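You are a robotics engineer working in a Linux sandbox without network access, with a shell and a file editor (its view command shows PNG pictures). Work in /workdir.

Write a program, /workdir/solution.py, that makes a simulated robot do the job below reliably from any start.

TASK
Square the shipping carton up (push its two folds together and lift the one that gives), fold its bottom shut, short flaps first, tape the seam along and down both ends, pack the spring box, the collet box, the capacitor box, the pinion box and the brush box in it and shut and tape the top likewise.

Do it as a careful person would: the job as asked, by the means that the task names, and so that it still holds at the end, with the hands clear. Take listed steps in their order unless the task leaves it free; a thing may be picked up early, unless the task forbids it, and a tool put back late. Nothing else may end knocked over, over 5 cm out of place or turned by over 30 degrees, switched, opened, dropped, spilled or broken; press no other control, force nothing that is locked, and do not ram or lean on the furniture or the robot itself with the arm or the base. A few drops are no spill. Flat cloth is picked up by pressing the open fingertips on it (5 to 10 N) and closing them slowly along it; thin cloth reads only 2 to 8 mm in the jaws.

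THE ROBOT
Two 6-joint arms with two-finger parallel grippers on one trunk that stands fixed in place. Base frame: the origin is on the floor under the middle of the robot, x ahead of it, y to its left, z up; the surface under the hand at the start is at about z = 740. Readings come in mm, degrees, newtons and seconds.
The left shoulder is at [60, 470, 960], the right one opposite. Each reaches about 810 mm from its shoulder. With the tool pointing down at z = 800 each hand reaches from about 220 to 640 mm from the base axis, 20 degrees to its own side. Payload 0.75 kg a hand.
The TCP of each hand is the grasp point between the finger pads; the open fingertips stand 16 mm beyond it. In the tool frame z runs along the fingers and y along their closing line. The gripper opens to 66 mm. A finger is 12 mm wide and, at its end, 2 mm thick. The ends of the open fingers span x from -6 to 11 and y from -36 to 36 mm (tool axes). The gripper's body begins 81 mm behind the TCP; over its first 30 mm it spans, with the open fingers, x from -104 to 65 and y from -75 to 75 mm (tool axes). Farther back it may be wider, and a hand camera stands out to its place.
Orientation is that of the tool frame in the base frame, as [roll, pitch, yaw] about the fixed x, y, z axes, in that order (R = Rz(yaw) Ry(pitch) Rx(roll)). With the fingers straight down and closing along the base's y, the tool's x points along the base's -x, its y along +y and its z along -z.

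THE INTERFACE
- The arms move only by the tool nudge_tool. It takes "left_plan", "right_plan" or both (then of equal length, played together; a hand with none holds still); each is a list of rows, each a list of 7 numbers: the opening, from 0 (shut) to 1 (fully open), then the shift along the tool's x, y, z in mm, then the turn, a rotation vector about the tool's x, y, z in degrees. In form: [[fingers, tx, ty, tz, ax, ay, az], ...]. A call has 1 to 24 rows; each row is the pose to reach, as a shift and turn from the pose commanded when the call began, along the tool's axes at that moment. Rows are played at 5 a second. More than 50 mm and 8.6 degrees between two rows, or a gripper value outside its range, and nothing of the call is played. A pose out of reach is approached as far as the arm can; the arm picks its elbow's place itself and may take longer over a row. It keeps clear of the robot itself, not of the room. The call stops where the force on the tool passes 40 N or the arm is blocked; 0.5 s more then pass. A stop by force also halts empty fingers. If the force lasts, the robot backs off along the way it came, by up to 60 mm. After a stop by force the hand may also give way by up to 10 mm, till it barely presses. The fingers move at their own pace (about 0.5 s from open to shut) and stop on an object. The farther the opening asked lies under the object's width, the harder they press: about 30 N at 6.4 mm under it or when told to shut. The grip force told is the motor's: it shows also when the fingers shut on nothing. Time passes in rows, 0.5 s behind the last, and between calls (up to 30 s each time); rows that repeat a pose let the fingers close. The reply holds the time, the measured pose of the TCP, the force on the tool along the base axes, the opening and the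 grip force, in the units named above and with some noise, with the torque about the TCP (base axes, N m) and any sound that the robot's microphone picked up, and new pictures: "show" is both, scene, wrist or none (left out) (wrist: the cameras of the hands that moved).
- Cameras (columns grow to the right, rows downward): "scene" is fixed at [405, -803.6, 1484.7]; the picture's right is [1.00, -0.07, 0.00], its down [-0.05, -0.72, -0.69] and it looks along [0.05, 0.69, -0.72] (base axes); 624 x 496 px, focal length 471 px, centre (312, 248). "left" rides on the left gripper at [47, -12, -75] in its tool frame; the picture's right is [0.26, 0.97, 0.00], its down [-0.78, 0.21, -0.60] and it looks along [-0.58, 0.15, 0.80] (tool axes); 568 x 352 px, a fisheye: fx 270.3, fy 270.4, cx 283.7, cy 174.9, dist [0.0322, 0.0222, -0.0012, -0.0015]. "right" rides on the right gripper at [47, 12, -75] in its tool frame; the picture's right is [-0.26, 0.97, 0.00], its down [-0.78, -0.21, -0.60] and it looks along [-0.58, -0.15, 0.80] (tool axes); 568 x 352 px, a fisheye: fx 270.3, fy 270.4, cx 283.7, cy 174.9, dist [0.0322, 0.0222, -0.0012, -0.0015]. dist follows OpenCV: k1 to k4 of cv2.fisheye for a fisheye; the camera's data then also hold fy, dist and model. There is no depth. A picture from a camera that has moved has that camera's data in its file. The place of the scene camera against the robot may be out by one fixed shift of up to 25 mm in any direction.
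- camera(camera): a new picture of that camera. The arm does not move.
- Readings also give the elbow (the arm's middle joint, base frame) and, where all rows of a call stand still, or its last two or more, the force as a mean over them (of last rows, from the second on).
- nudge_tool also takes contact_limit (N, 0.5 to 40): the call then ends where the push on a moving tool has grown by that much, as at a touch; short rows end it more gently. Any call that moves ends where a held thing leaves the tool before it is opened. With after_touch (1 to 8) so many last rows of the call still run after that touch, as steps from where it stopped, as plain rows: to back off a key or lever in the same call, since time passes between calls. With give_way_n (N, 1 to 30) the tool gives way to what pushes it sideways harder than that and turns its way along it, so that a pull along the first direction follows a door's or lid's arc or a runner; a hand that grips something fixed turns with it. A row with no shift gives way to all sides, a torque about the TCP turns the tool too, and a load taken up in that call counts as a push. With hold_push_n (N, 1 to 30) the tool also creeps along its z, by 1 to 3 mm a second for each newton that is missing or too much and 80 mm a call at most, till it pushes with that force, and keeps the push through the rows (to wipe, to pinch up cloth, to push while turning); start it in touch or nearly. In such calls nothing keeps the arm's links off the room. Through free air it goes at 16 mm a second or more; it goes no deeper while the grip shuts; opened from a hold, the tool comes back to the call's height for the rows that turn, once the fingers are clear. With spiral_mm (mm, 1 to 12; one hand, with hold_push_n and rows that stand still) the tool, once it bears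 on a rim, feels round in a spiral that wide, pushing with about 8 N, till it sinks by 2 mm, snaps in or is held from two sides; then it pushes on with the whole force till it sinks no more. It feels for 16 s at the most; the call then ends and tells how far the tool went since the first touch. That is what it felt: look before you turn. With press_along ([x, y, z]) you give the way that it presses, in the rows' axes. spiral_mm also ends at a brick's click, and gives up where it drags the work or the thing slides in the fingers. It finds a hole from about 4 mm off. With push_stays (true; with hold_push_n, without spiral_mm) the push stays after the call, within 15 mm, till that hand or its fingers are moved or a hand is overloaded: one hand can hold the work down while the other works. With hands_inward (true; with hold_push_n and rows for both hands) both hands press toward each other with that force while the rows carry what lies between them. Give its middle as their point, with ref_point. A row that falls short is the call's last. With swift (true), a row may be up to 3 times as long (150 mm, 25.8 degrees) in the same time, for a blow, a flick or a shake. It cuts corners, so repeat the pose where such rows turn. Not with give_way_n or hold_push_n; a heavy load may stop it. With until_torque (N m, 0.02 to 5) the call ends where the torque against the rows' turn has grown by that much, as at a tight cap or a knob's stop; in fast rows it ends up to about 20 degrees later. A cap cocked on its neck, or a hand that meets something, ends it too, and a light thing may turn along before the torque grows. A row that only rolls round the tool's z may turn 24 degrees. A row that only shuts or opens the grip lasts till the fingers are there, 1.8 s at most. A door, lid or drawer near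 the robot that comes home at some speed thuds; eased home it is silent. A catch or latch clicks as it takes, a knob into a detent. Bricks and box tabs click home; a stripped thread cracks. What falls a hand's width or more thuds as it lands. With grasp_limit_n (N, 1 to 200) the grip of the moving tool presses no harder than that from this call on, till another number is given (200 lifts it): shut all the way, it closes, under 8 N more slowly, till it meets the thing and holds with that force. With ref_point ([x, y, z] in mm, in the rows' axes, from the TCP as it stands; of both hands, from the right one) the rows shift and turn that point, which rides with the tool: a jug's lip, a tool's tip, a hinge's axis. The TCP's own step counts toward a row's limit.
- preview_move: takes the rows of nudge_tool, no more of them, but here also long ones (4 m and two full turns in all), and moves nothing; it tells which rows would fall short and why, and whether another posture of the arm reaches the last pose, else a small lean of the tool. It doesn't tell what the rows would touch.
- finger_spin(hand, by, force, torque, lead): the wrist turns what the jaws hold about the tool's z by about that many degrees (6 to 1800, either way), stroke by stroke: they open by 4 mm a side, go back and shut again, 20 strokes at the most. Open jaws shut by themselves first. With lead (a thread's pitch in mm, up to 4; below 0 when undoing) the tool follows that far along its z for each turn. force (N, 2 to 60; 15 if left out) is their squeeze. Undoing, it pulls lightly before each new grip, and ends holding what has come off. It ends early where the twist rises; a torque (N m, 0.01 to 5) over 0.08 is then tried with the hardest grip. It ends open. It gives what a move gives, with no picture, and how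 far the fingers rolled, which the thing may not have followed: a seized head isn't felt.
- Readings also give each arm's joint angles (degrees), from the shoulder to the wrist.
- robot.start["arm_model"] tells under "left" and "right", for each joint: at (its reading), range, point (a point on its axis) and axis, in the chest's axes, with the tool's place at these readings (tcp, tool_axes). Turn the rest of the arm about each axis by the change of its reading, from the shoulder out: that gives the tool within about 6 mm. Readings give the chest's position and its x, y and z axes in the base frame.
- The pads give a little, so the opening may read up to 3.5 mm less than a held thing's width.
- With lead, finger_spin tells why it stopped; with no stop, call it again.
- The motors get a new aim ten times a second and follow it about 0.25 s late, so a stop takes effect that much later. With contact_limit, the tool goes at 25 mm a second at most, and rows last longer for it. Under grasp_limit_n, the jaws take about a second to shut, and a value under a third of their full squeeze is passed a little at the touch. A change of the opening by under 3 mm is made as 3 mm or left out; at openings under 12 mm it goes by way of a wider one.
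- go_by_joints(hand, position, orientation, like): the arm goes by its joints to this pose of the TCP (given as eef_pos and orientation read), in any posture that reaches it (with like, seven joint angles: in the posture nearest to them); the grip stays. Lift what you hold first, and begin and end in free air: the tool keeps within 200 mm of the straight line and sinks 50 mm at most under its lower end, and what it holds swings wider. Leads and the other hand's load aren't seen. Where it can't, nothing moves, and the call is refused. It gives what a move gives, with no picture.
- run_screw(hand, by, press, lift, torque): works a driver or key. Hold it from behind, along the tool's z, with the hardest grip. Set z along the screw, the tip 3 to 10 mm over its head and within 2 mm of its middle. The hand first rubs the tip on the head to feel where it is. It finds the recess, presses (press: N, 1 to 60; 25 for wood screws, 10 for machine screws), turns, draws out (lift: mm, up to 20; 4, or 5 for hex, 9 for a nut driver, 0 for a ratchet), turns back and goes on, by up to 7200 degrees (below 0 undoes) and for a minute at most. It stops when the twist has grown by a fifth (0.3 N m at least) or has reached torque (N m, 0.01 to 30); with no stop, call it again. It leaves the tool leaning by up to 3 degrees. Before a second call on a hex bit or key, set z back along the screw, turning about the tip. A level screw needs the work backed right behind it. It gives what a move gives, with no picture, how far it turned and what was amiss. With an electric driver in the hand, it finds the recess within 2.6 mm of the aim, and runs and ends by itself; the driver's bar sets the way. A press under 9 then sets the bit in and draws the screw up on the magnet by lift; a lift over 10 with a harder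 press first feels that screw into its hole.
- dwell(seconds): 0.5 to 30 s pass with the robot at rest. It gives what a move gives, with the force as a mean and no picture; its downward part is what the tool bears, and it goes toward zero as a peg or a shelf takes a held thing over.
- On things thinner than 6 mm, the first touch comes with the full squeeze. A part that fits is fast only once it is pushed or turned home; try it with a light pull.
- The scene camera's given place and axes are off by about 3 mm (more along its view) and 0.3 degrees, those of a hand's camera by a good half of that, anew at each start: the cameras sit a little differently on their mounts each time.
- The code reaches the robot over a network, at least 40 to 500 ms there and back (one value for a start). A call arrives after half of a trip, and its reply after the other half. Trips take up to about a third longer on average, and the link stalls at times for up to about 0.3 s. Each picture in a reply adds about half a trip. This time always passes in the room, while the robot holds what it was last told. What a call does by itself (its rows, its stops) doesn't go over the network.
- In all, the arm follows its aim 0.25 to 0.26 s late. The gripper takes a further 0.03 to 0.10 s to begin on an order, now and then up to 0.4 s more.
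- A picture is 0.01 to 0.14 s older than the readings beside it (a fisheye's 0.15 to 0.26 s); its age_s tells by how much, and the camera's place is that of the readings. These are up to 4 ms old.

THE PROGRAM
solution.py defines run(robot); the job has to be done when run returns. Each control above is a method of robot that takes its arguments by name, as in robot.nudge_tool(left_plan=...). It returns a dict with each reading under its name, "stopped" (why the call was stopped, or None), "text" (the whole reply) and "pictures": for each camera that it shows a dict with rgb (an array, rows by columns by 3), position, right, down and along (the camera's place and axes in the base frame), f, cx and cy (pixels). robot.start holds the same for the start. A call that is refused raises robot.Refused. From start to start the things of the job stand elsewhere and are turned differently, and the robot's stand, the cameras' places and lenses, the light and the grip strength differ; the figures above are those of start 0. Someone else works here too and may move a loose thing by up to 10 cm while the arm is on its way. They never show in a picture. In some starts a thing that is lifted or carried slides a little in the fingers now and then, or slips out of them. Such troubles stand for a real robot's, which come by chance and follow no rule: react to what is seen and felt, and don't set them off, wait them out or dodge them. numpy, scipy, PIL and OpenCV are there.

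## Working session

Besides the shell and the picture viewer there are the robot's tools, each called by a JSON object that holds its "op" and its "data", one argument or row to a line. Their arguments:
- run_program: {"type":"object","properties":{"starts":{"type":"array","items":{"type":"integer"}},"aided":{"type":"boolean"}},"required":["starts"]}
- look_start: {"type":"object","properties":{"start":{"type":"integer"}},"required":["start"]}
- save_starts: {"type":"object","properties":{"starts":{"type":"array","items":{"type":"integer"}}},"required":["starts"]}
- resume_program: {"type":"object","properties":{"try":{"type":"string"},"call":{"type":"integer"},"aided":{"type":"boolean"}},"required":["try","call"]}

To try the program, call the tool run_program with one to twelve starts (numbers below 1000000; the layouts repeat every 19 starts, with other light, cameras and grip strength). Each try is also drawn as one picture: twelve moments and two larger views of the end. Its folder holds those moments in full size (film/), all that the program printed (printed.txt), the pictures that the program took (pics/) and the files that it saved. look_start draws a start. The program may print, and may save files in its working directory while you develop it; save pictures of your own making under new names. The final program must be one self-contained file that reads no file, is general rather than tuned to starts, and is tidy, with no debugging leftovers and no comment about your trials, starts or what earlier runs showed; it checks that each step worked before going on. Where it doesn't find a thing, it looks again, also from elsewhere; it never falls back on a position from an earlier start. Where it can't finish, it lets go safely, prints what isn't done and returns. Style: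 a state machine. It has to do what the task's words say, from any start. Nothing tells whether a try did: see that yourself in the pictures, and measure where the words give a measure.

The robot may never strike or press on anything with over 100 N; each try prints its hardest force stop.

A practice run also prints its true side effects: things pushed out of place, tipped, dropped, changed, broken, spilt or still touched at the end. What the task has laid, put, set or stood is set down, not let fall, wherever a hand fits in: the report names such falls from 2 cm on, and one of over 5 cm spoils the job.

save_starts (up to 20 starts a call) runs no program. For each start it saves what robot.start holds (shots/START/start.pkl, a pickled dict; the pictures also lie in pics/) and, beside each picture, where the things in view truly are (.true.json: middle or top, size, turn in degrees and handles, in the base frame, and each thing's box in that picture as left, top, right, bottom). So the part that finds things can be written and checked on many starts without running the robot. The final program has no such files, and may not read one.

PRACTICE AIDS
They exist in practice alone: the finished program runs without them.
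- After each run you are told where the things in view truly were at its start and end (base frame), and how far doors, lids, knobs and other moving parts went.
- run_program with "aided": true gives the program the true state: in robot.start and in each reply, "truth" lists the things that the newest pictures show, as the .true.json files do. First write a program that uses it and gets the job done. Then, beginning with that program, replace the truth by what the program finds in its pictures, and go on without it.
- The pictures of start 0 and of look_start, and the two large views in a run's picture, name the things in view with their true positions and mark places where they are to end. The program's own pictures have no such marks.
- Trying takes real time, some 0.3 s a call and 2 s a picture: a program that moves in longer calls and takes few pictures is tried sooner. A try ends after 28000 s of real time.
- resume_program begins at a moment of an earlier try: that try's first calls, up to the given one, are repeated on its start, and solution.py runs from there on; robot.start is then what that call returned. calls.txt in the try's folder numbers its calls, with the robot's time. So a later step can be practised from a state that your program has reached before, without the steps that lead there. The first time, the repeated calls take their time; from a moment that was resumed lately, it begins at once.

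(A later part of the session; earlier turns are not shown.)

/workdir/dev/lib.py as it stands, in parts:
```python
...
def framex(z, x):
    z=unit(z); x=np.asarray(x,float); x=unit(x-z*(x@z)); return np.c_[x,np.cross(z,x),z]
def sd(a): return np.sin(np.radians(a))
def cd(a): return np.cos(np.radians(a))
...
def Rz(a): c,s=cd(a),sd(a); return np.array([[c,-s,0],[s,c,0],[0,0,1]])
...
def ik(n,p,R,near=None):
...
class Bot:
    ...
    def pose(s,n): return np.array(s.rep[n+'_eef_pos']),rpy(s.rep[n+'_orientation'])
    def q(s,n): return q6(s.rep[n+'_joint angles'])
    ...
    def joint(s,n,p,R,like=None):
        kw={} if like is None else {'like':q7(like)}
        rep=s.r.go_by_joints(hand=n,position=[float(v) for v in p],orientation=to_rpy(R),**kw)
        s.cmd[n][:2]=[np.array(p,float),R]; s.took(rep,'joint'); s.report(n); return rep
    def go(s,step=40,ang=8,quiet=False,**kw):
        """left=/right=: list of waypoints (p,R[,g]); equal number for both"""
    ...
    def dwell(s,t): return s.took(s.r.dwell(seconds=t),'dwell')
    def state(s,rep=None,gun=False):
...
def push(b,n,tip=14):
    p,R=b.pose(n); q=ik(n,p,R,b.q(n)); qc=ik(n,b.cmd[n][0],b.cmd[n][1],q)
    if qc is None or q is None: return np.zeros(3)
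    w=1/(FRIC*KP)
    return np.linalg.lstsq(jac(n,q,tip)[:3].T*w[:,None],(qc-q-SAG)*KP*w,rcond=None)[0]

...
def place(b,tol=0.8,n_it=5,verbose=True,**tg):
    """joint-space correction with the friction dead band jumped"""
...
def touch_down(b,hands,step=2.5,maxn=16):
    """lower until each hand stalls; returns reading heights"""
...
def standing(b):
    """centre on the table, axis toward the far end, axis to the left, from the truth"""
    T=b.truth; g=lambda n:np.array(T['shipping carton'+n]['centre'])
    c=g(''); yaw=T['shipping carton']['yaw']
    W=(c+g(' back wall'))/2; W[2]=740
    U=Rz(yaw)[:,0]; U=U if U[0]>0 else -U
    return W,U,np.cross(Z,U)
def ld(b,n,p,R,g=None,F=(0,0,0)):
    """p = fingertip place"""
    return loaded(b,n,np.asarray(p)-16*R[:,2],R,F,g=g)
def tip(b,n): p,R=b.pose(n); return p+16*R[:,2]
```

{"op": "resume_program", "data": {
  "try": "runs/030_start18",
  "call": 124,
  "aided": true
}}

```text
start 18: the program ran to its end; ended at 221 s after 36 calls; force stops 0; side effects: none; picture: runs/033_start18/film.png
truly, at the start (base frame, mm): shipping carton middle [463.0, -45.0, 742.0], turned -90.0 degrees; spring box middle [440.0, 269.0, 753.0], turned -82.0 degrees; shipping carton inside top [421.0, -45.0, 818.0], turned -90.0 degrees; collet box middle [370.0, 283.0, 755.0], turned -106.0 degrees; capacitor box middle [462.0, 148.0, 756.0], turned -169.0 degrees; pinion box middle [515.0, 281.0, 758.0], turned -7.0 degrees; brush box middle [593.0, 277.0, 752.0], turned 98.0 degrees; shipping carton front bottom flap middle [377.0, -44.0, 742.0], turned to 0.0 degrees (shut 90.0, open 0.0); shipping carton back bottom flap middle [376.0, -194.0, 751.0], turned to 0.0 degrees (shut 90.0, open 0.0); shipping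 carton left bottom flap middle [381.0, -9.0, 748.0], turned to 0.0 degrees (shut 90.0, open 0.0); shipping carton right bottom flap middle [380.0, -229.0, 744.0], turned to -0.0 degrees (shut 90.0, open 0.0); shipping carton left wall middle [463.0, -10.0, 748.0], turned to 2.0 degrees (shut 90.0, open 0.0); shipping carton back wall middle [462.0, -195.0, 751.0], turned to 178.0 degrees (shut 90.0, open 0.0); shipping carton right wall middle [462.0, -230.0, 744.0], turned to 2.0 degrees (shut 90.0, open 0.0); shipping carton front top flap middle [550.0, -45.0, 742.0], turned to 0.0 degrees (shut 90.0, open 0.0); shipping carton left top flap middle [546.0, -10.0, 748.0], turned to 0.0 degrees (shut 90.0, open 0.0)
truly, at the end (base frame, mm): shipping carton middle [311.0, -35.0, 864.0], turned -94.0 degrees; spring box middle [440.0, 269.0, 753.0], turned -82.0 degrees; shipping carton inside top [388.0, -40.0, 906.0], turned -94.0 degrees; collet box middle [370.0, 283.0, 755.0], turned -106.0 degrees; capacitor box middle [466.0, 166.0, 756.0], turned 173.0 degrees; pinion box middle [515.0, 281.0, 758.0], turned -7.0 degrees; brush box middle [593.0, 277.0, 752.0], turned 98.0 degrees; shipping carton left bottom flap middle [392.0, 32.0, 919.0], turned to 73.3 degrees (shut 90.0, open 0.0); shipping carton right bottom flap middle [384.0, -119.0, 919.0], turned to 73.3 degrees (shut 90.0, open 0.0); shipping carton back bottom flap middle [465.0, -52.0, 950.0], turned to -1.4 degrees (shut 90.0, open 0.0); shipping carton front bottom flap middle [310.0, -35.0, 950.0], turned to -1.4 degrees (shut 90.0, open 0.0); shipping carton left wall middle [396.0, 68.0, 864.0], turned to 87.5 degrees (shut 90.0, open 0.0); shipping carton right wall middle [380.0,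 -155.0, 864.0], turned to 87.5 degrees (shut 90.0, open 0.0); shipping carton back wall middle [464.0, -52.0, 864.0], turned to 92.5 degrees (shut 90.0, open 0.0); shipping carton left top flap middle [396.0, 68.0, 782.0], turned to 0.0 degrees (shut 90.0, open 0.0); shipping carton right top flap middle [379.0, -155.0, 782.0], turned to -0.0 degrees (shut 90.0, open 0.0)
truly, parts that move: shipping carton front bottom flap turns from 90 (shut) to 0 (open) degrees: 0 at the start, -4.1 to 0.1 on the way, -1.4 at the end; shipping carton back bottom flap turns from 90 (shut) to 0 (open) degrees: 0 at the start, -4.7 to 1.2 on the way, -1.4 at the end; shipping carton left bottom flap turns from 90 (shut) to 0 (open) degrees: 0 at the start, 0 to 128.2 on the way, 73.3 at the end; shipping carton right bottom flap turns from 90 (shut) to 0 (open) degrees: -0 at the start, -0 to 127.1 on the way, 73.3 at the end; shipping carton left wall turns from 90 (shut) to 0 (open) degrees: 2 at the start, 2 to 87.5 on the way, 87.5 at the end; shipping carton back wall turns from 90 (shut) to 0 (open) degrees: 178 at the start, 92.5 to 178 on the way, 92.5 at the end; shipping carton right wall turns from 90 (shut) to 0 (open) degrees: 2 at the start, 2 to 87.5 on the way, 87.5 at the end; shipping carton front top flap turns from 90 (shut) to 0 (open) degrees: 0 at the start, 0 to 1.3 on the way, 0.2 at the end
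   z {'right': array([924.5, 921.9, 918.3, 917.7])} # 129
#132 C[321.0, -32.0, 864.0] yaw-94.0 tilt90 RBF=1 BBF=1 RW=82 BW=98 FBF=0 LBF=0 RTF=-0 BTF=1 LW=82 FTF=0 LTF=0 
[396. -48. 740.] [ 0.1  1.  -0. ] [ 1.  -0.1  0. ]
#136 C[321.0, -32.0, 864.0] yaw-94.0 tilt90 LBF=0 RBF=1 LW=82 RW=82 BBF=1 FBF=0 BW=98 LTF=0 RTF=-0 BTF=1 
0 62 [ 0.6  5.3 -2.5] [ 0.2 -5.4 -2.3] #138 C[321.0, -33.0, 864.0] yaw-94.0 tilt90 LBF=2 RBF=1 LW=82 RW=82 BBF=1 FBF=0 BW=98 LTF=0 RTF=-0 BTF=1 FTF=0 
12 60 [ 5.  10.  -2.4] [ 2.4 -8.7 -1.5] #140 C[324.0, -31.0, 864.0] yaw-95.0 tilt90 LBF=9 RBF=9 LW=82 RW=82 BBF=1 FBF=0 BW=98 LTF=0 RTF=-0 BTF=2 FTF=0 
25 55 [ 9.1 12.8 -1.2] [  5.3 -11.9   0.1] #142 C[326.0, -31.0, 864.0] yaw-95.0 tilt90 LBF=20 RBF=20 LW=82 RW=82 BBF=-0 FBF=-0 BW=98 LTF=0 RTF=-0 BTF=3 FTF=0 
38 42 [10.1 12.7  2.4] [  7.  -10.6   3.8] #144 C[326.0, -31.0, 864.0] yaw-95.0 tilt90 LBF=37 RBF=37 BBF=-3 LW=82 RW=82 FBF=-3 BW=98 LTF=0 RTF=-0 BTF=3 
48 22 [11.9  8.7  9.3] [ 6.9 -6.5  8.2] #146 C[326.0, -35.0, 864.0] yaw-96.0 tilt90 LBF=59 RBF=61 BBF=-5 LW=85 RW=85 FBF=-4 BW=95 LTF=0 RTF=-0 BTF=2 
50 0 [13.1  4.3 14.6] [ 6.  -0.2 12.3] #148 C[327.0, -37.0, 864.0] yaw-96.0 tilt90 RBF=82 LBF=80 LW=87 RW=87 BBF=-2 FBF=-2 BW=93 RTF=-0 LTF=0 
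45 -20 [ 8.2 -1.  13.6] [2.2 4.6 9.7] #150 C[323.0, -37.0, 864.0] yaw-96.0 tilt90 RBF=107 LBF=105 RW=87 LW=87 BBF=-2 BW=93 FBF=-3 RTF=-0 LTF=0 
40 -30 [ 6.  -4.5 14.9] [0.6 6.7 9.2] #152 C[321.0, -37.0, 864.0] yaw-96.0 tilt90 RBF=119 LBF=115 RW=87 LW=87 BW=93 BBF=-2 FBF=-4 RTF=-0 LTF=0 
35 -38 [ 4.2 -6.5 14.6] [-0.1  8.8 10.1] #154 C[319.0, -37.0, 864.0] yaw-95.0 tilt90 RBF=127 LBF=125 RW=87 LW=87 BW=93 BBF=-2 RTF=-0 LTF=0 FBF=-3 
28 -42 [  2.8 -11.8  15.3] [ 0.1 16.6 14.6] #156 C[318.0, -37.0, 864.0] yaw-95.0 tilt90 RBF=127 LBF=128 LW=87 RW=87 BW=93 BBF=-2 LTF=0 RTF=-0 FBF=-3 
#158 C[311.0, -36.0, 864.0] yaw-94.0 tilt90 LBF=104 RBF=96 LW=87 RW=87 BBF=-1 BW=93 FBF=-2 LTF=0 RTF=-0 
#160 C[311.0, -35.0, 864.0] yaw-94.0 tilt90 LBF=73 RBF=73 BBF=-1 FBF=-1 LW=88 RW=88 BW=92 LTF=0 RTF=-0
```

```bash
cd /workdir && cat > solution.py <<'E'
import sys; sys.path.insert(0,'/workdir/dev')
from lib import *
def run(robot):
    b=Bot(robot,('033_start18',160))
    b.go(quiet=True,left=([380,250,1080],None))
    p=np.array([310,-35,962.]); R=framex(-Z,Rz(-4)@[0,-1,0])
    print(ik('right',p,R))
    b.go(quiet=True,right=[([340,-150,1080],None),(p+80*Z,R,0.6)])
    place(b,tol=3,right=(p+60*Z,R))
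    b.go(quiet=True,step=15,right=[(b.cmd['right'][0]-68*Z,None),(None,None,0.3),(None,None,0.1),(None,None,0),(None,None,0)])
    R2=Rz(94)@R; p=b.pose('right')[0]
    b.go(quiet=True,step=15,ang=5,right=[(p+35*Z,None),([370,-120,p[2]+35],Rz(50)@R),([430,-166,p[2]+35],R2),([430,-166,p[2]+22],None)])
    touch_down(b,['right'],step=4)
    b.go(quiet=True,right=[(None,None,0.3),(None,None,0.4),(None,None,0.4)])
    b.go(quiet=True,step=15,right=(b.cmd['right'][0]+80*Z,None)); b.state()
    W,U,L=standing(b); print(W,U)
    H=172.5; S={'left':1,'right':-1}
    R={n:framex(-Z*cd(50)-s*L*sd(50),-Z) for n,s in S.items()}
    T=lambda n,d,h: W+S[n]*L*(77-d)+(H+h)*Z
    def both(d,h,f=0):
        th=np.arctan2(d,h)
        return {n:ld(b,n,T(n,d,h),R[n],1,f*(-S[n]*L*np.cos(th)-Z*np.sin(th))) for n in S}
    for n in S: print(ik(n,T(n,0,60)-16*R[n][:,2],R[n]),b.q(n))
    b.go(quiet=True,right=(b.cmd['right'][0]-100*L,None))
    for n in S: b.joint(n,T(n,-90,130),R[n],like=ik(n,T(n,-90,130),R[n]))
    b.go(quiet=True,**both(-25,62)); b.state()
    for d,h,f in ((0,64,1),(12,62,3),(25,58,5),(38,48,6),(48,30,7),(52,10,8),(52,0,10),(52,-10,12),(52,-20,14)):
        b.go(quiet=True,step=5,**both(d,h,f)); print(d,h,*[tip(b,n)-T(n,d,h) for n in S],*[push(b,n) for n in S],end=' '); b.state()
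    b.go(quiet=True,step=8,**both(45,30)); b.state()
    b.go(quiet=True,**both(0,100)); b.state()
E
```

```text
(no output)
```

{"op": "resume_program", "data": {
  "try": "runs/033_start18",
  "call": 160,
  "aided": true
}}

```text
start 18: the program ran to its end; ended at 287 s after 41 calls; force stops 4, the hardest at 41 N; side effects: none; picture: runs/034_start18/film.png
truly, at the start (base frame, mm): shipping carton middle [463.0, -45.0, 742.0], turned -90.0 degrees; spring box middle [440.0, 269.0, 753.0], turned -82.0 degrees; shipping carton inside top [421.0, -45.0, 818.0], turned -90.0 degrees; collet box middle [370.0, 283.0, 755.0], turned -106.0 degrees; capacitor box middle [462.0, 148.0, 756.0], turned -169.0 degrees; pinion box middle [515.0, 281.0, 758.0], turned -7.0 degrees; brush box middle [593.0, 277.0, 752.0], turned 98.0 degrees; shipping carton front bottom flap middle [377.0, -44.0, 742.0], turned to 0.0 degrees (shut 90.0, open 0.0); shipping carton back bottom flap middle [376.0, -194.0, 751.0], turned to 0.0 degrees (shut 90.0, open 0.0); shipping carton left bottom flap middle [381.0, -9.0, 748.0], turned to 0.0 degrees (shut 90.0, open 0.0); shipping carton right bottom flap middle [380.0, -229.0, 744.0], turned to -0.0 degrees (shut 90.0, open 0.0); shipping carton left wall middle [463.0, -10.0, 748.0], turned to 2.0 degrees (shut 90.0, open 0.0); shipping carton back wall middle [462.0, -195.0, 751.0], turned to 178.0 degrees (shut 90.0, open 0.0); shipping carton right wall middle [462.0, -230.0, 744.0], turned to 2.0 degrees (shut 90.0, open 0.0); shipping carton front top flap middle [550.0, -45.0, 742.0], turned to 0.0 degrees (shut 90.0, open 0.0); shipping carton left top flap middle [546.0, -10.0, 748.0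], turned to 0.0 degrees (shut 90.0, open 0.0)
truly, at the end (base frame, mm): shipping carton middle [364.0, -165.0, 965.0], turned -2.0 degrees; spring box middle [440.0, 269.0, 753.0], turned -82.0 degrees; collet box middle [370.0, 283.0, 755.0], turned -106.0 degrees; capacitor box middle [466.0, 166.0, 756.0], turned 173.0 degrees; brush box middle [593.0, 277.0, 752.0], turned 98.0 degrees; shipping carton back bottom flap middle [376.0, -9.0, 1047.0], turned to -0.6 degrees (shut 90.0, open 0.0); shipping carton front bottom flap middle [364.0, -163.0, 1052.0], turned to -0.6 degrees (shut 90.0, open 0.0); shipping carton back wall middle [376.0, -12.0, 961.0], turned to 92.8 degrees (shut 90.0, open 0.0); shipping carton right bottom flap middle [445.0, -88.0, 1018.0], turned to 73.0 degrees (shut 90.0, open 0.0); shipping carton right wall middle [482.0, -92.0, 963.0], turned to 87.2 degrees (shut 90.0, open 0.0); shipping carton front top flap middle [364.0, -167.0, 879.0], turned to 0.9 degrees (shut 90.0, open 0.0); shipping carton back top flap middle [376.0, -15.0, 874.0], turned to 0.5 degrees (shut 90.0, open 0.0); shipping carton left bottom flap middle [294.0, -86.0, 1018.0], turned to 73.2 degrees (shut 90.0, open 0.0); shipping carton right top flap middle [482.0, -95.0, 881.0], turned to -0.0 degrees (shut 90.0, open 0.0); shipping carton left wall middle [258.0, -85.0, 963.0], turned to 87.2 degrees (shut 90.0, open 0.0); shipping carton left top flap middle [258.0, -87.0, 880.0], turned to 0.0 degrees (shut 90.0, open 0.0)
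truly, parts that move: shipping carton front bottom flap turns from 90 (shut) to 0 (open) degrees: 0 at the start, -4.1 to 9.9 on the way, -0.6 at the end; shipping carton back bottom flap turns from 90 (shut) to 0 (open) degrees: 0 at the start, -4.7 to 9.7 on the way, -0.6 at the end; shipping carton left bottom flap turns from 90 (shut) to 0 (open) degrees: 0 at the start, 0 to 128.2 on the way, 73.2 at the end; shipping carton right bottom flap turns from 90 (shut) to 0 (open) degrees: -0 at the start, -0 to 127.1 on the way, 73 at the end; shipping carton left wall turns from 90 (shut) to 0 (open) degrees: 2 at the start, 2 to 89.9 on the way, 87.2 at the end; shipping carton back wall turns from 90 (shut) to 0 (open) degrees: 178 at the start, 90.1 to 178 on the way, 92.8 at the end; shipping carton right wall turns from 90 (shut) to 0 (open) degrees: 2 at the start, 2 to 89.9 on the way, 87.2 at the end; shipping carton front top flap turns from 90 (shut) to 0 (open) degrees: 0 at the start, 0 to 1.7 on the way, 0.9 at the end
n the tool passed its limit at 40 N (the readings are from after the 
#190 t=266.6 r at [ 454.4 -178.1  936.6] d=[0. 0. 0.] r=[0. 0. 0.] F=[ 1.6 -0.9 -0.7] op=65.6 stopped in row 2 (left hand): the force on the tool passed its limit at 40 N (the readings are from after the 
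52 10 [52.4 60.  -0. ] [ 27.9 -52.5   3.1] [ 1.2 -1.6 -3.4] [ 0.7  0.9 -3.2] #191 C[417.0, -161.0, 864.0] yaw-4.0 tilt90 FBF=3 BBF=2 BW=92 RBF=73 RW=88 LBF=73 BTF=1 FTF=1 RTF=-0 LW=88 LTF=0 
#192 t=271.6 l at [485.4   5.4 926.7] d=[0. 0. 0.] r=[0. 0. 0.] F=[ 0.1  0.7 -0.1] op=65.6 stopped in row 17 (left hand): the force on the tool passed its limit at 40 N (the readings are from after the
#192 t=271.6 r at [ 460.9 -181.   918.1] d=[0. 0. 0.] r=[0. 0. 0.] F=[-1.1 -1.3  1. ] op=65.6 stopped in row 17 (left hand): the force on the tool passed its limit at 40 N (the readings are from after the
52 0 [58.1 57.6  3.4] [ 34.8 -55.5  -5.4] [ 1.2 -1.6 -3.5] [ 0.7  0.8 -3.3] #193 C[416.0, -163.0, 864.0] yaw-5.0 tilt90 BBF=-0 FBF=-0 BW=93 RBF=73 RW=87 LBF=73 FTF=2 BTF=0 RTF=-0 LW=87 LTF=0 
#194 t=276.6 l at [488.7   6.1 926.9] d=[0. 0. 0.] r=[0. 0. 0.] F=[-1.3  2.1  0.5] op=65.9 stopped in row 17 (left hand): the force on the tool passed its limit at 40 N (the readings are from after the
#194 t=276.6 r at [ 465.3 -181.5  917.7] d=[0. 0. 0.] r=[0. 0. 0.] F=[-2.8 -1.6  0.3] op=65.6 stopped in row 17 (left hand): the force on the tool passed its limit at 40 N (the readings are from after the
52 -10 [61.5 58.2 13.8] [ 39.5 -55.8   4.5] [ 1.2 -1.6 -3.4] [ 0.6  0.8 -3.2] #195 C[416.0, -162.0, 864.0] yaw-5.0 tilt90 BBF=-1 FBF=-1 BW=93 RBF=73 RW=87 FTF=1 LBF=73 BTF=0 RTF=-0 LW=87 LTF=0 
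#196 t=281.1 l at [490.1   6.6 926.7] d=[0. 0. 0.] r=[0. 0. 0.] F=[-1.5  1.7  1.6] op=65.9 stopped in row 17 (left hand): the force on the tool passed its limit at 41 N (the readings are from after the
#196 t=281.1 r at [ 466.2 -181.2  917.9] d=[0. 0. 0.] r=[0. 0. 0.] F=[-2.1 -2.2  1.8] op=65.9 stopped in row 17 (left hand): the force on the tool passed its limit at 41 N (the readings are from after the
52 -20 [63.  58.5 23.8] [ 40.5 -55.3  14.9] [ 1.2 -1.6 -3.4] [ 0.6  0.8 -3.1] #197 C[417.0, -162.0, 864.0] yaw-5.0 tilt90 BBF=-1 FBF=-1 BW=93 RBF=73 RW=87 FTF=1 LBF=73 BTF=1 RTF=-0 LW=87 LTF=0 
#199 C[412.0, -165.0, 895.0] yaw-6.0 tilt101 BBF=-1 FBF=-1 BW=93 RBF=73 RW=87 FTF=1 LBF=73 BTF=0 RTF=-0 LW=87 LTF=0 
#201 C[364.0, -165.0, 965.0] yaw-2.0 tilt92 BBF=-1 FBF=-1 BW=93 RBF=73 RW=87 FTF=1 BTF=0 LBF=73 RTF=-0 LW=87 LTF=0
```

```bash
cd /workdir && cut -c1-260 runs/034_start18/printed.txt | head -16
```

```text
[ 60.1  30.2  64.9  -0.   84.8 -25.9]
   placed right [-0.4 -0.1 -0.5] # 164 it 2
   z {'right': array([976.7, 972.5, 968.5, 965.6, 961.2, 960. ])} # 171
#174 C[423.0, -166.0, 864.0] yaw-1.0 tilt90 FBF=-0 LBF=73 RBF=73 BBF=-1 LW=87 RW=87 BW=93 FTF=0 RTF=-0 LTF=0 BTF=0 
[428. -89. 740.] [ 1. -0.  0.]
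[ 40.4  29.4  76.1  50.5  50.2 -75.9] [ 27.  -11.7 106.1  17.2  59.9  22.1]
[ 20.9  11.6 104.2  57.4  57.6 -98. ] [  39.5   25.6   59.9    0.    96.2 -140.5]
#176 t=250.7 l at [ 429.6   81.9 1030.1] d=[ -1.3   3.9 -12.4] r=[1.3 1.3 0.4] F=[-9.5  5.7 -2. ] op=0.0 
#177 t=252.8 r at [ 425.3 -254.6 1031.5] d=[  0.2   1.4 -11. ] r=[-0.8  0.9  0.7] F=[10.2  2.5  0.8] op=26.7 
#179 C[423.0, -166.0, 864.0] yaw-1.0 tilt90 BBF=-1 FBF=-0 BW=93 LBF=73 RBF=73 LW=87 RW=87 BTF=0 FTF=0 LTF=0 RTF=-0 
0 64 [-0.6  3.3 -3.4] [-1.2 -3.6 -1.7] [ 0.8 -2.8  0.2] [0.9 3.2 0. ] #181 C[424.0, -167.0, 864.0] yaw-2.0 tilt90 BBF=0 FBF=0 BW=93 LBF=73 RBF=73 LW=87 RW=87 BTF=0 FTF=0 LTF=0 RTF=-0 
12 62 [ 3.9  6.4 -4.1] [ 0.7 -6.6 -3.1] [ 1.  -7.  -1.6] [ 1.4  7.  -1.2] #183 C[427.0, -168.0, 864.0] yaw-2.0 tilt90 BBF=8 FBF=9 BW=90 RBF=73 LBF=74 LW=90 RW=90 BTF=0 FTF=1 LTF=0 RTF=-0 
25 58 [15.1 19.8 -8.6] [  7.5 -19.3  -5.5] [  0.8 -14.   -2.8] [ 2.6 15.8 -4.5] #185 C[428.0, -167.0, 864.0] yaw-2.0 tilt90 BBF=10 FBF=10 BW=90 RBF=73 LBF=74 RW=90 LW=90 BTF=1 FTF=1 RTF=-0 LTF=0 
38 48 [ 34.2  37.6 -14.6] [ 16.7 -33.6  -9.9] [  1.9 -22.9  -3.9] [ 4.1 23.6 -6.7] #187 C[428.0, -165.0, 864.0] yaw-2.0 tilt90 FBF=10 BBF=10 BW=90 RBF=74 LBF=74 RW=90 BTF=2 LW=90 FTF=0 RTF=-0 
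48 30 [ 48.   53.4 -18.6] [ 26.6 -45.9 -13.1] [  3.9 -30.   -7.2] [ 4.8 28.3 -6.5] #189 C[424.0, -163.0, 864.0] yaw-3.0 tilt90 FBF=10 BBF=10 BW=90 RBF=74 RW=90 LBF=74 BTF=2 FTF=1 LW=90 RTF=-0 
#190 t=266.6 l at [480.    7.6 933.5] d=[0. 0. 0.] r=[0. 0. 0.] F=[ 1.   0.2 -0.1] op=65.6 stopped in row 2 (left hand): the force on the tool passed its limit at 40 N (the readings are from after the 
```

View /workdir/runs/034_start18/film.png

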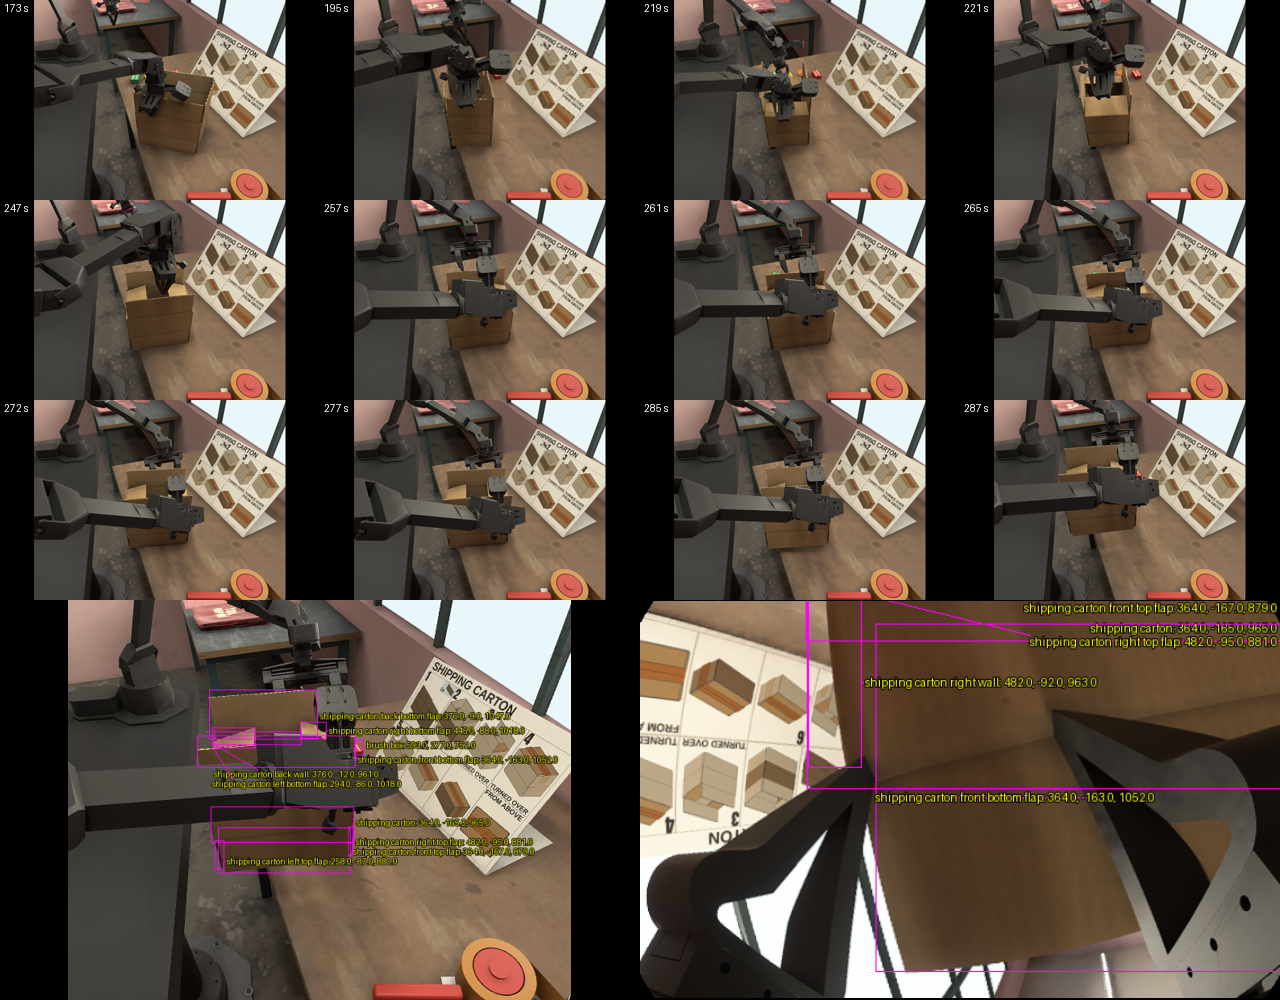

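```bash
cd /workdir
cat > solution.py <<'E'
import sys; sys.path.insert(0,'/workdir/dev')
from lib import *
def run(robot):
    b=Bot(robot,('033_start18',152))
    W,U,L=standing(b); 
    if U[1]<0: U=-U
    A=np.cross(U,Z); print(W,U,A)
    H=168.5; S={'left':1,'right':-1}
    R={n:framex(-Z-s*U*0.35+A*0.36,-A) for n,s in S.items()}
    T=lambda n,d,h: W+S[n]*U*(110-d)+15*A+(H+h)*Z
    def both(d,h,f=0):
        th=np.arctan2(d,h)
        return {n:ld(b,n,T(n,d,h),R[n],0,f*(-S[n]*U*np.cos(th)-Z*np.sin(th))) for n in S}
    for d,h,f in ((40,-30,10),(35,-33,12),(30,-35,13),(25,-37,14),(20,-38,16),(15,-38,18)):
        b.go(quiet=True,step=5,**both(d,h,f)); print(d,h,*[tip(b,n)-T(n,d,h) for n in S],*[push(b,n) for n in S],end=' '); b.state()
    b.go(quiet=True,step=8,**both(35,10)); b.state()
    b.go(quiet=True,**both(0,130)); b.state()
E
```

```text
(no output)
```

{"op": "resume_program", "data": {
  "try": "runs/033_start18",
  "call": 152,
  "aided": true
}}

```text
start 18: the program ran to its end; ended at 230 s after 16 calls; force stops 1, the hardest at 40 N; side effects: none; picture: runs/035_start18/film.png
truly, at the start (base frame, mm): shipping carton middle [463.0, -45.0, 742.0], turned -90.0 degrees; spring box middle [440.0, 269.0, 753.0], turned -82.0 degrees; shipping carton inside top [421.0, -45.0, 818.0], turned -90.0 degrees; collet box middle [370.0, 283.0, 755.0], turned -106.0 degrees; capacitor box middle [462.0, 148.0, 756.0], turned -169.0 degrees; pinion box middle [515.0, 281.0, 758.0], turned -7.0 degrees; brush box middle [593.0, 277.0, 752.0], turned 98.0 degrees; shipping carton front bottom flap middle [377.0, -44.0, 742.0], turned to 0.0 degrees (shut 90.0, open 0.0); shipping carton back bottom flap middle [376.0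, -194.0, 751.0], turned to 0.0 degrees (shut 90.0, open 0.0); shipping carton left bottom flap middle [381.0, -9.0, 748.0], turned to 0.0 degrees (shut 90.0, open 0.0); shipping carton right bottom flap middle [380.0, -229.0, 744.0], turned to -0.0 degrees (shut 90.0, open 0.0); shipping carton left wall middle [463.0, -10.0, 748.0], turned to 2.0 degrees (shut 90.0, open 0.0); shipping carton back wall middle [462.0, -195.0, 751.0], turned to 178.0 degrees (shut 90.0, open 0.0); shipping carton right wall middle [462.0, -230.0, 744.0], turned to 2.0 degrees (shut 90.0, open 0.0); shipping carton front top flap middle [550.0, -45.0, 742.0], turned to 0.0 degrees (shut 90.0, open 0.0); shipping carton left top flap middle [546.0, -10.0, 748.0], turned to 0.0 degrees (shut 90.0, open 0.0)
truly, at the end (base frame, mm): shipping carton middle [311.0, -37.0, 864.0], turned -96.0 degrees; spring box middle [440.0, 269.0, 753.0], turned -82.0 degrees; shipping carton inside top [388.0, -45.0, 906.0], turned -96.0 degrees; collet box middle [370.0, 283.0, 755.0], turned -106.0 degrees; capacitor box middle [466.0, 166.0, 756.0], turned 173.0 degrees; pinion box middle [515.0, 281.0, 758.0], turned -7.0 degrees; brush box middle [593.0, 277.0, 752.0], turned 98.0 degrees; shipping carton left bottom flap middle [393.0, 26.0, 913.0], turned to 82.7 degrees (shut 90.0, open 0.0); shipping carton right bottom flap middle [382.0, -122.0, 915.0], turned to 80.4 degrees (shut 90.0, open 0.0); shipping carton back bottom flap middle [464.0, -59.0, 950.0], turned to -1.4 degrees (shut 90.0, open 0.0); shipping carton front bottom flap middle [310.0, -37.0, 950.0], turned to -1.4 degrees (shut 90.0, open 0.0); shipping carton left wall middle [399.0, 63.0, 864.0], turned to 87.4 degrees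 (shut 90.0, open 0.0); shipping carton right wall middle [376.0, -159.0, 864.0], turned to 87.4 degrees (shut 90.0, open 0.0); shipping carton back wall middle [464.0, -59.0, 864.0], turned to 92.6 degrees (shut 90.0, open 0.0); shipping carton left top flap middle [399.0, 63.0, 782.0], turned to 0.0 degrees (shut 90.0, open 0.0); shipping carton right top flap middle [376.0, -159.0, 782.0], turned to -0.0 degrees (shut 90.0, open 0.0)
truly, parts that move: shipping carton front bottom flap turns from 90 (shut) to 0 (open) degrees: 0 at the start, -4.1 to 0.1 on the way, -1.4 at the end; shipping carton back bottom flap turns from 90 (shut) to 0 (open) degrees: 0 at the start, -4.7 to 1.2 on the way, -1.4 at the end; shipping carton left bottom flap turns from 90 (shut) to 0 (open) degrees: 0 at the start, 0 to 138.6 on the way, 82.7 at the end; shipping carton right bottom flap turns from 90 (shut) to 0 (open) degrees: -0 at the start, -0 to 135.6 on the way, 80.4 at the end; shipping carton left wall turns from 90 (shut) to 0 (open) degrees: 2 at the start, 2 to 87.4 on the way, 87.4 at the end; shipping carton back wall turns from 90 (shut) to 0 (open) degrees: 178 at the start, 92.6 to 178 on the way, 92.6 at the end; shipping carton right wall turns from 90 (shut) to 0 (open) degrees: 2 at the start, 2 to 87.4 on the way, 87.4 at the end; shipping carton front top flap turns from 90 (shut) to 0 (open) degrees: 0 at the start, 0 to 1.3 on the way, 0.4 at the end
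[397.  -48.5 740. ] [ 0.1  1.  -0. ] [ 1.  -0.1  0. ]
40 -30 [-0.7  4.5 -2.2] [ 0.1 -4.3 -1.9] [ 3.4  1.7 -9.4] [-0.3 -4.3 -8.2] #154 C[318.0, -38.0, 864.0] yaw-96.0 tilt90 RBF=136 LBF=137 LW=87 RW=87 BW=93 LTF=0 RTF=-0 BBF=-1 FBF=-2 
35 -33 [-0.9 -0.6  0.8] [0.6 0.7 1. ] [  4.7   3.8 -10.4] [  4.3  -3.1 -10.7] #156 C[318.0, -38.0, 864.0] yaw-96.0 tilt90 RBF=136 LBF=137 LW=87 RW=87 BW=93 LTF=0 RTF=-0 BBF=-1 FBF=-2 
30 -35 [-3.2 -5.7  3. ] [-1.   6.5  3.6] [  4.5   7.9 -10. ] [  3.5  -7.8 -10.5] #158 C[316.0, -38.0, 864.0] yaw-96.0 tilt90 RBF=135 LBF=137 LW=87 RW=87 BW=93 LTF=0 RTF=-0 BBF=-1 FBF=-2 
25 -37 [ -6.2 -10.8   5.3] [-2.9 11.9  5.8] [ 5.4 10.8 -9.9] [  4.2 -11.1 -10.4] #160 C[313.0, -38.0, 863.0] yaw-96.0 tilt90 RBF=134 LBF=137 LW=86 RW=86 BW=94 LTF=0 BBF=-1 RTF=-0 FBF=-2 
20 -38 [-10.1 -15.9   5.9] [-5.7 17.2  7. ] [ 5.4 16.4 -8.7] [  5.1 -15.3 -10.2] #162 C[310.0, -38.0, 863.0] yaw-96.0 tilt90 RBF=134 LBF=139 LW=86 RW=86 BW=94 LTF=0 BBF=-1 RTF=-0 FBF=-2 
#163 t=224.3 l at [404.8  28.7 892.3] d=[0. 0. 0.] r=[0. 0. 0.] F=[-2.5  4.5  1. ] op=0.0 stopped in row 3 (right hand): the force on the tool passed its limit at 40 N (the readings are from after the
#163 t=224.3 r at [ 389.8 -127.8  893.2] d=[0. 0. 0.] r=[0. 0. 0.] F=[-1.4 -2.5  1.5] op=0.0 stopped in row 3 (right hand): the force on the tool passed its limit at 40 N (the readings are from after the
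15 -38 [-12.6 -21.7   7.6] [-6.5 21.6  8.6] [ 2.1 -2.7 -5.7] [ 2.7  2.8 -6.7] #164 C[309.0, -38.0, 863.0] yaw-96.0 tilt90 RBF=133 LBF=134 RW=87 LW=86 BW=93 BBF=-1 LTF=0 RTF=-0 FBF=-3 
#166 C[311.0, -37.0, 864.0] yaw-96.0 tilt90 LBF=91 RBF=89 RW=87 LW=87 BBF=-1 BW=93 FBF=-1 LTF=0 RTF=-0 
#168 C[311.0, -37.0, 864.0] yaw-96.0 tilt90 LBF=83 RBF=80 BBF=-1 FBF=-1 LW=87 RW=87 BW=93 LTF=0 RTF=-0
```

```bash
cd /workdir && cat > solution.py <<'E'
import sys; sys.path.insert(0,'/workdir/dev')
from lib import *
def run(robot):
    b=Bot(robot,('035_start18',168))
    b.go(quiet=True,left=([380,250,1080],None))
    p=np.array([310,-37,962.]); R=framex(-Z,Rz(-6)@[0,-1,0])
    b.go(quiet=True,right=[([340,-150,1080],None),(p+80*Z,R,0.6)])
    place(b,tol=3,right=(p+60*Z,R))
    b.go(quiet=True,step=15,right=[(b.cmd['right'][0]-68*Z,None),(None,None,0.3),(None,None,0.1),(None,None,0),(None,None,0)])
    R2=Rz(96)@R; p=b.pose('right')[0]
    b.go(quiet=True,step=15,ang=5,right=[(p+35*Z,None),([370,-120,p[2]+35],Rz(50)@R),([430,-166,p[2]+35],R2),([430,-166,p[2]+22],None)])
    touch_down(b,['right'],step=4)
    b.go(quiet=True,right=[(None,None,0.3),(None,None,0.4),(None,None,0.4)])
    b.go(quiet=True,step=15,right=(b.cmd['right'][0]+80*Z,None)); b.state()
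    W,U,L=standing(b); print(W,U)
    H=172.5; S={'left':1,'right':-1}
    R={n:framex(-Z*cd(50)-s*L*sd(50),-Z) for n,s in S.items()}
    T=lambda n,d,h: W+S[n]*L*(77-d)+(H+h)*Z
    def both(d,h,f=0):
        th=np.arctan2(d,h)
        return {n:ld(b,n,T(n,d,h),R[n],1,f*(-S[n]*L*np.cos(th)-Z*np.sin(th))) for n in S}
    b.go(quiet=True,right=(b.cmd['right'][0]-100*L,None))
    for n in S: b.joint(n,T(n,-90,130),R[n],like=ik(n,T(n,-90,130),R[n]))
    b.go(quiet=True,**both(-25,62)); b.state()
    for d,h,f in ((0,64,1),(12,62,3),(25,58,5),(32,52,6),(38,48,7),(48,30,8),(52,10,8),(52,0,10),(52,-10,12),(52,-20,14)):
        b.go(quiet=True,step=5,**both(d,h,f)); print(d,h,*[tip(b,n)-T(n,d,h) for n in S],*[push(b,n) for n in S],end=' '); b.state()
        if np.linalg.norm(tip(b,'left')-T('left',d,h))>40: return
    b.go(quiet=True,step=8,**both(45,30)); b.state()
    b.go(quiet=True,**both(0,100)); b.state()
E
```

```text
(no output)
```

{"op": "resume_program", "data": {
  "try": "runs/035_start18",
  "call": 168,
  "aided": true
}}

```text
start 18: the program ran to its end; ended at 294 s after 46 calls; force stops 1, the hardest at 40 N; side effects: none; picture: runs/036_start18/film.png
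truly, at the start (base frame, mm): shipping carton middle [463.0, -45.0, 742.0], turned -90.0 degrees; spring box middle [440.0, 269.0, 753.0], turned -82.0 degrees; shipping carton inside top [421.0, -45.0, 818.0], turned -90.0 degrees; collet box middle [370.0, 283.0, 755.0], turned -106.0 degrees; capacitor box middle [462.0, 148.0, 756.0], turned -169.0 degrees; pinion box middle [515.0, 281.0, 758.0], turned -7.0 degrees; brush box middle [593.0, 277.0, 752.0], turned 98.0 degrees; shipping carton front bottom flap middle [377.0, -44.0, 742.0], turned to 0.0 degrees (shut 90.0, open 0.0); shipping carton back bottom flap middle [376.0, -194.0, 751.0], turned to 0.0 degrees (shut 90.0, open 0.0); shipping carton left bottom flap middle [381.0, -9.0, 748.0], turned to 0.0 degrees (shut 90.0, open 0.0); shipping carton right bottom flap middle [380.0, -229.0, 744.0], turned to -0.0 degrees (shut 90.0, open 0.0); shipping carton left wall middle [463.0, -10.0, 748.0], turned to 2.0 degrees (shut 90.0, open 0.0); shipping carton back wall middle [462.0, -195.0, 751.0], turned to 178.0 degrees (shut 90.0, open 0.0); shipping carton right wall middle [462.0, -230.0, 744.0], turned to 2.0 degrees (shut 90.0, open 0.0); shipping carton front top flap middle [550.0, -45.0, 742.0], turned to 0.0 degrees (shut 90.0, open 0.0); shipping carton left top flap middle [546.0, -10.0, 748.0], turned to 0.0 degrees (shut 90.0, open 0.0)
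truly, at the end (base frame, mm): shipping carton middle [422.0, -225.0, 864.0], turned 2.0 degrees; spring box middle [440.0, 269.0, 753.0], turned -82.0 degrees; shipping carton inside top [419.0, -148.0, 906.0], turned 2.0 degrees; capacitor box middle [466.0, 166.0, 756.0], turned 173.0 degrees; pinion box middle [515.0, 281.0, 758.0], turned -7.0 degrees; brush box middle [593.0, 277.0, 752.0], turned 98.0 degrees; shipping carton front bottom flap middle [420.0, -195.0, 935.0], turned to 52.4 degrees (shut 90.0, open 0.0); shipping carton back bottom flap middle [422.0, -84.0, 948.0], turned to 20.1 degrees (shut 90.0, open 0.0); shipping carton right bottom flap middle [495.0, -144.0, 909.0], turned to 88.0 degrees (shut 90.0, open 0.0); shipping carton left bottom flap middle [348.0, -153.0, 909.0], turned to 88.8 degrees (shut 90.0, open 0.0); shipping carton back wall middle [422.0, -71.0, 864.0], turned to 92.6 degrees (shut 90.0, open 0.0); shipping carton right wall middle [534.0, -144.0, 864.0], turned to 87.4 degrees (shut 90.0, open 0.0); shipping carton left wall middle [310.0, -152.0, 864.0], turned to 87.4 degrees (shut 90.0, open 0.0); shipping carton back top flap middle [422.0, -71.0, 778.0], turned to -0.4 degrees (shut 90.0, open 0.0); shipping carton front top flap middle [421.0, -221.0, 778.0], turned to 5.5 degrees (shut 90.0, open 0.0); shipping carton right top flap middle [534.0, -144.0, 781.0], turned to -0.0 degrees (shut 90.0, open 0.0)
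truly, parts that move: shipping carton front bottom flap turns from 90 (shut) to 0 (open) degrees: 0 at the start, -3.5 to 90.4 on the way, 52.4 at the end; shipping carton back bottom flap turns from 90 (shut) to 0 (open) degrees: 0 at the start, -1.5 to 41.5 on the way, 20.1 at the end; shipping carton left bottom flap turns from 90 (shut) to 0 (open) degrees: 0 at the start, 0 to 138.6 on the way, 88.8 at the end; shipping carton right bottom flap turns from 90 (shut) to 0 (open) degrees: -0 at the start, -0 to 135.6 on the way, 88 at the end; shipping carton left wall turns from 90 (shut) to 0 (open) degrees: 2 at the start, 2 to 89.6 on the way, 87.4 at the end; shipping carton back wall turns from 90 (shut) to 0 (open) degrees: 178 at the start, 90.4 to 178 on the way, 92.6 at the end; shipping carton right wall turns from 90 (shut) to 0 (open) degrees: 2 at the start, 2 to 89.6 on the way, 87.4 at the end; shipping carton front top flap turns from 90 (shut) to 0 (open) degrees: 0 at the start, 0 to 14.3 on the way, 5.5 at the end
BBF=-1 RW=87 LW=87 BW=93 FTF=0 RTF=-0 LTF=0 
[428.  -86.5 740. ] [ 1. -0.  0.]
#187 t=263.2 l at [ 430.1   84.5 1030.8] d=[ -0.8   4.  -11.7] r=[1.5 1.5 0.3] F=[-9.5  5.1 -2.9] op=0.0 stops so far: 1, the hardest at 40 N
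#188 t=265.3 r at [ 424.9 -252.1 1031.1] d=[ -0.2   1.4 -11.4] r=[-1.   1.3  1. ] F=[10.1  2.   0.4] op=26.5 stops so far: 1, the hardest at 40 N
#190 C[423.0, -163.0, 864.0] yaw-1.0 tilt90 BBF=-1 BW=93 LBF=83 RBF=80 LW=87 RW=87 BTF=0 FTF=0 LTF=0 RTF=-0 
0 64 [-0.8  3.1 -3.9] [-1.  -3.1 -2. ] [ 0.8 -2.8  0.8] [0.4 2.4 0.6] #192 C[423.0, -164.0, 864.0] yaw-2.0 tilt90 BBF=1 FBF=0 BW=92 LBF=83 RBF=80 LW=88 RW=88 BTF=0 FTF=0 LTF=0 
12 62 [ 4.2  6.9 -4.8] [ 0.5 -5.3 -2.1] [ 1.3 -7.5 -0.4] [ 0.8  5.9 -0.5] #194 C[423.0, -165.0, 864.0] yaw-2.0 tilt90 BBF=8 FBF=10 BW=92 RBF=80 LBF=83 RW=88 LW=88 BTF=0 FTF=0 
25 58 [ 7.3 10.7 -5.3] [ 2.9 -8.9 -2. ] [ 0.5 -9.8 -2.9] [ 2.5 11.1 -4.5] #196 C[423.0, -168.0, 864.0] yaw-1.0 tilt90 BBF=16 FBF=20 BW=90 RBF=81 LBF=83 RW=90 LW=90 BTF=-0 FTF=2 
32 52 [15.6 18.9 -6.3] [  7.4 -15.9  -1.6] [  2.2 -16.3  -3.6] [ 3.8 16.2 -7.1] #198 C[423.0, -167.0, 864.0] yaw-1.0 tilt90 BBF=18 FBF=22 BW=90 RBF=82 LBF=83 RW=90 LW=90 BTF=0 FTF=1 
38 48 [22.7 24.7 -7.3] [  9.5 -20.3  -1.4] [  0.5 -17.   -5.4] [  6.7  21.3 -11.3] #200 C[423.0, -167.0, 864.0] yaw-1.0 tilt90 BBF=20 FBF=25 BW=90 RBF=82 LBF=84 RW=90 LW=90 BTF=1 FTF=1 
48 30 [22.2 19.8 -3.7] [  8.3 -11.8  -4.3] [  0.6 -14.6  -8.2] [ 0.8 10.7 -5.5] #202 C[422.0, -176.0, 864.0] yaw-1.0 tilt90 FBF=64 BBF=42 RBF=88 BW=91 LBF=88 RW=89 LW=89 BTF=-2 FTF=6 
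52 10 [21.9 11.9 15.6] [ 0.3 -1.2 -2.9] [  0.7 -10.6 -16.1] [ 1.4  3.2 -4.9] #204 C[422.0, -188.0, 862.0] yaw-1.0 tilt90 BBF=41 FBF=87 RBF=89 LBF=90 BW=91 RW=89 LW=89 FTF=14 BTF=-11 
52 0 [ -4.4   4.3 -22.2] [-2.1 -0.9 -6.7] [ 0.3  0.  -0.6] [ 0.5 -0.1 -4.7] #206 C[425.0, -219.0, 864.0] yaw3.0 tilt90 BW=93 BBF=20 FBF=89 RBF=96 LBF=90 BTF=-2 RW=87 LW=87 FTF=7 
52 -10 [ -2.1   9.5 -27. ] [-1.1 -0.1  0.9] [ 1.3 -0.9 -0.6] [  2.7   0.3 -10.2] #208 C[425.0, -218.0, 864.0] yaw3.0 tilt90 BW=92 FBF=90 BBF=20 RBF=97 LBF=91 BTF=-1 RW=88 LW=88 FTF=6 
52 -20 [  1.9  16.2 -33.2] [0.1 1.5 9.5] [ 2.1 -1.9 -0.1] [  4.   -0.8 -15.8] #210 C[425.0, -218.0, 864.0] yaw3.0 tilt90 BW=92 BBF=20 FBF=90 RBF=98 LBF=92 BTF=-1 RW=88 LW=88 FTF=6 
#212 C[422.0, -225.0, 864.0] yaw2.0 tilt90 BBF=20 FBF=67 BW=93 RBF=88 LBF=89 RW=87 LW=87 BTF=-0 FTF=6 
#214 C[422.0, -225.0, 864.0] yaw2.0 tilt90 FBF=52 BBF=20 RBF=88 LBF=89 BW=93 RW=87 LW=87 BTF=-0 FTF=6 RTF=-0
```

```bash
cd /workdir && cat > solution.py <<'E'
import sys; sys.path.insert(0,'/workdir/dev')
from lib import *
def run(robot):
    b=Bot(robot,('035_start18',154))
    W,U,L=np.array([397,-48.5,740]),Rz(84)[:,0],None
    A=np.cross(U,Z)
    H=168.5; S={'left':1,'right':-1}
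    R={n:framex(-Z-s*U*0.35+A*0.36,-A) for n,s in S.items()}
    T=lambda n,d,h: W+S[n]*U*(110-d)+15*A+(H+h)*Z
    def both(d,h,f=0):
        th=np.arctan2(d,h)
        return {n:ld(b,n,T(n,d,h),R[n],0,f*(-S[n]*U*np.cos(th)-Z*np.sin(th))) for n in S}
    for hold in (0,10,30,60):
        b.go(quiet=True,step=8,**both(40,-30,10))
        for k in range(int(np.ceil(hold/30))): b.dwell(min(hold,30))
        b.state()
        b.go(quiet=True,step=8,**both(45,30)); b.state(); b.dwell(10); b.state()
E
```

```text
(no output)
```

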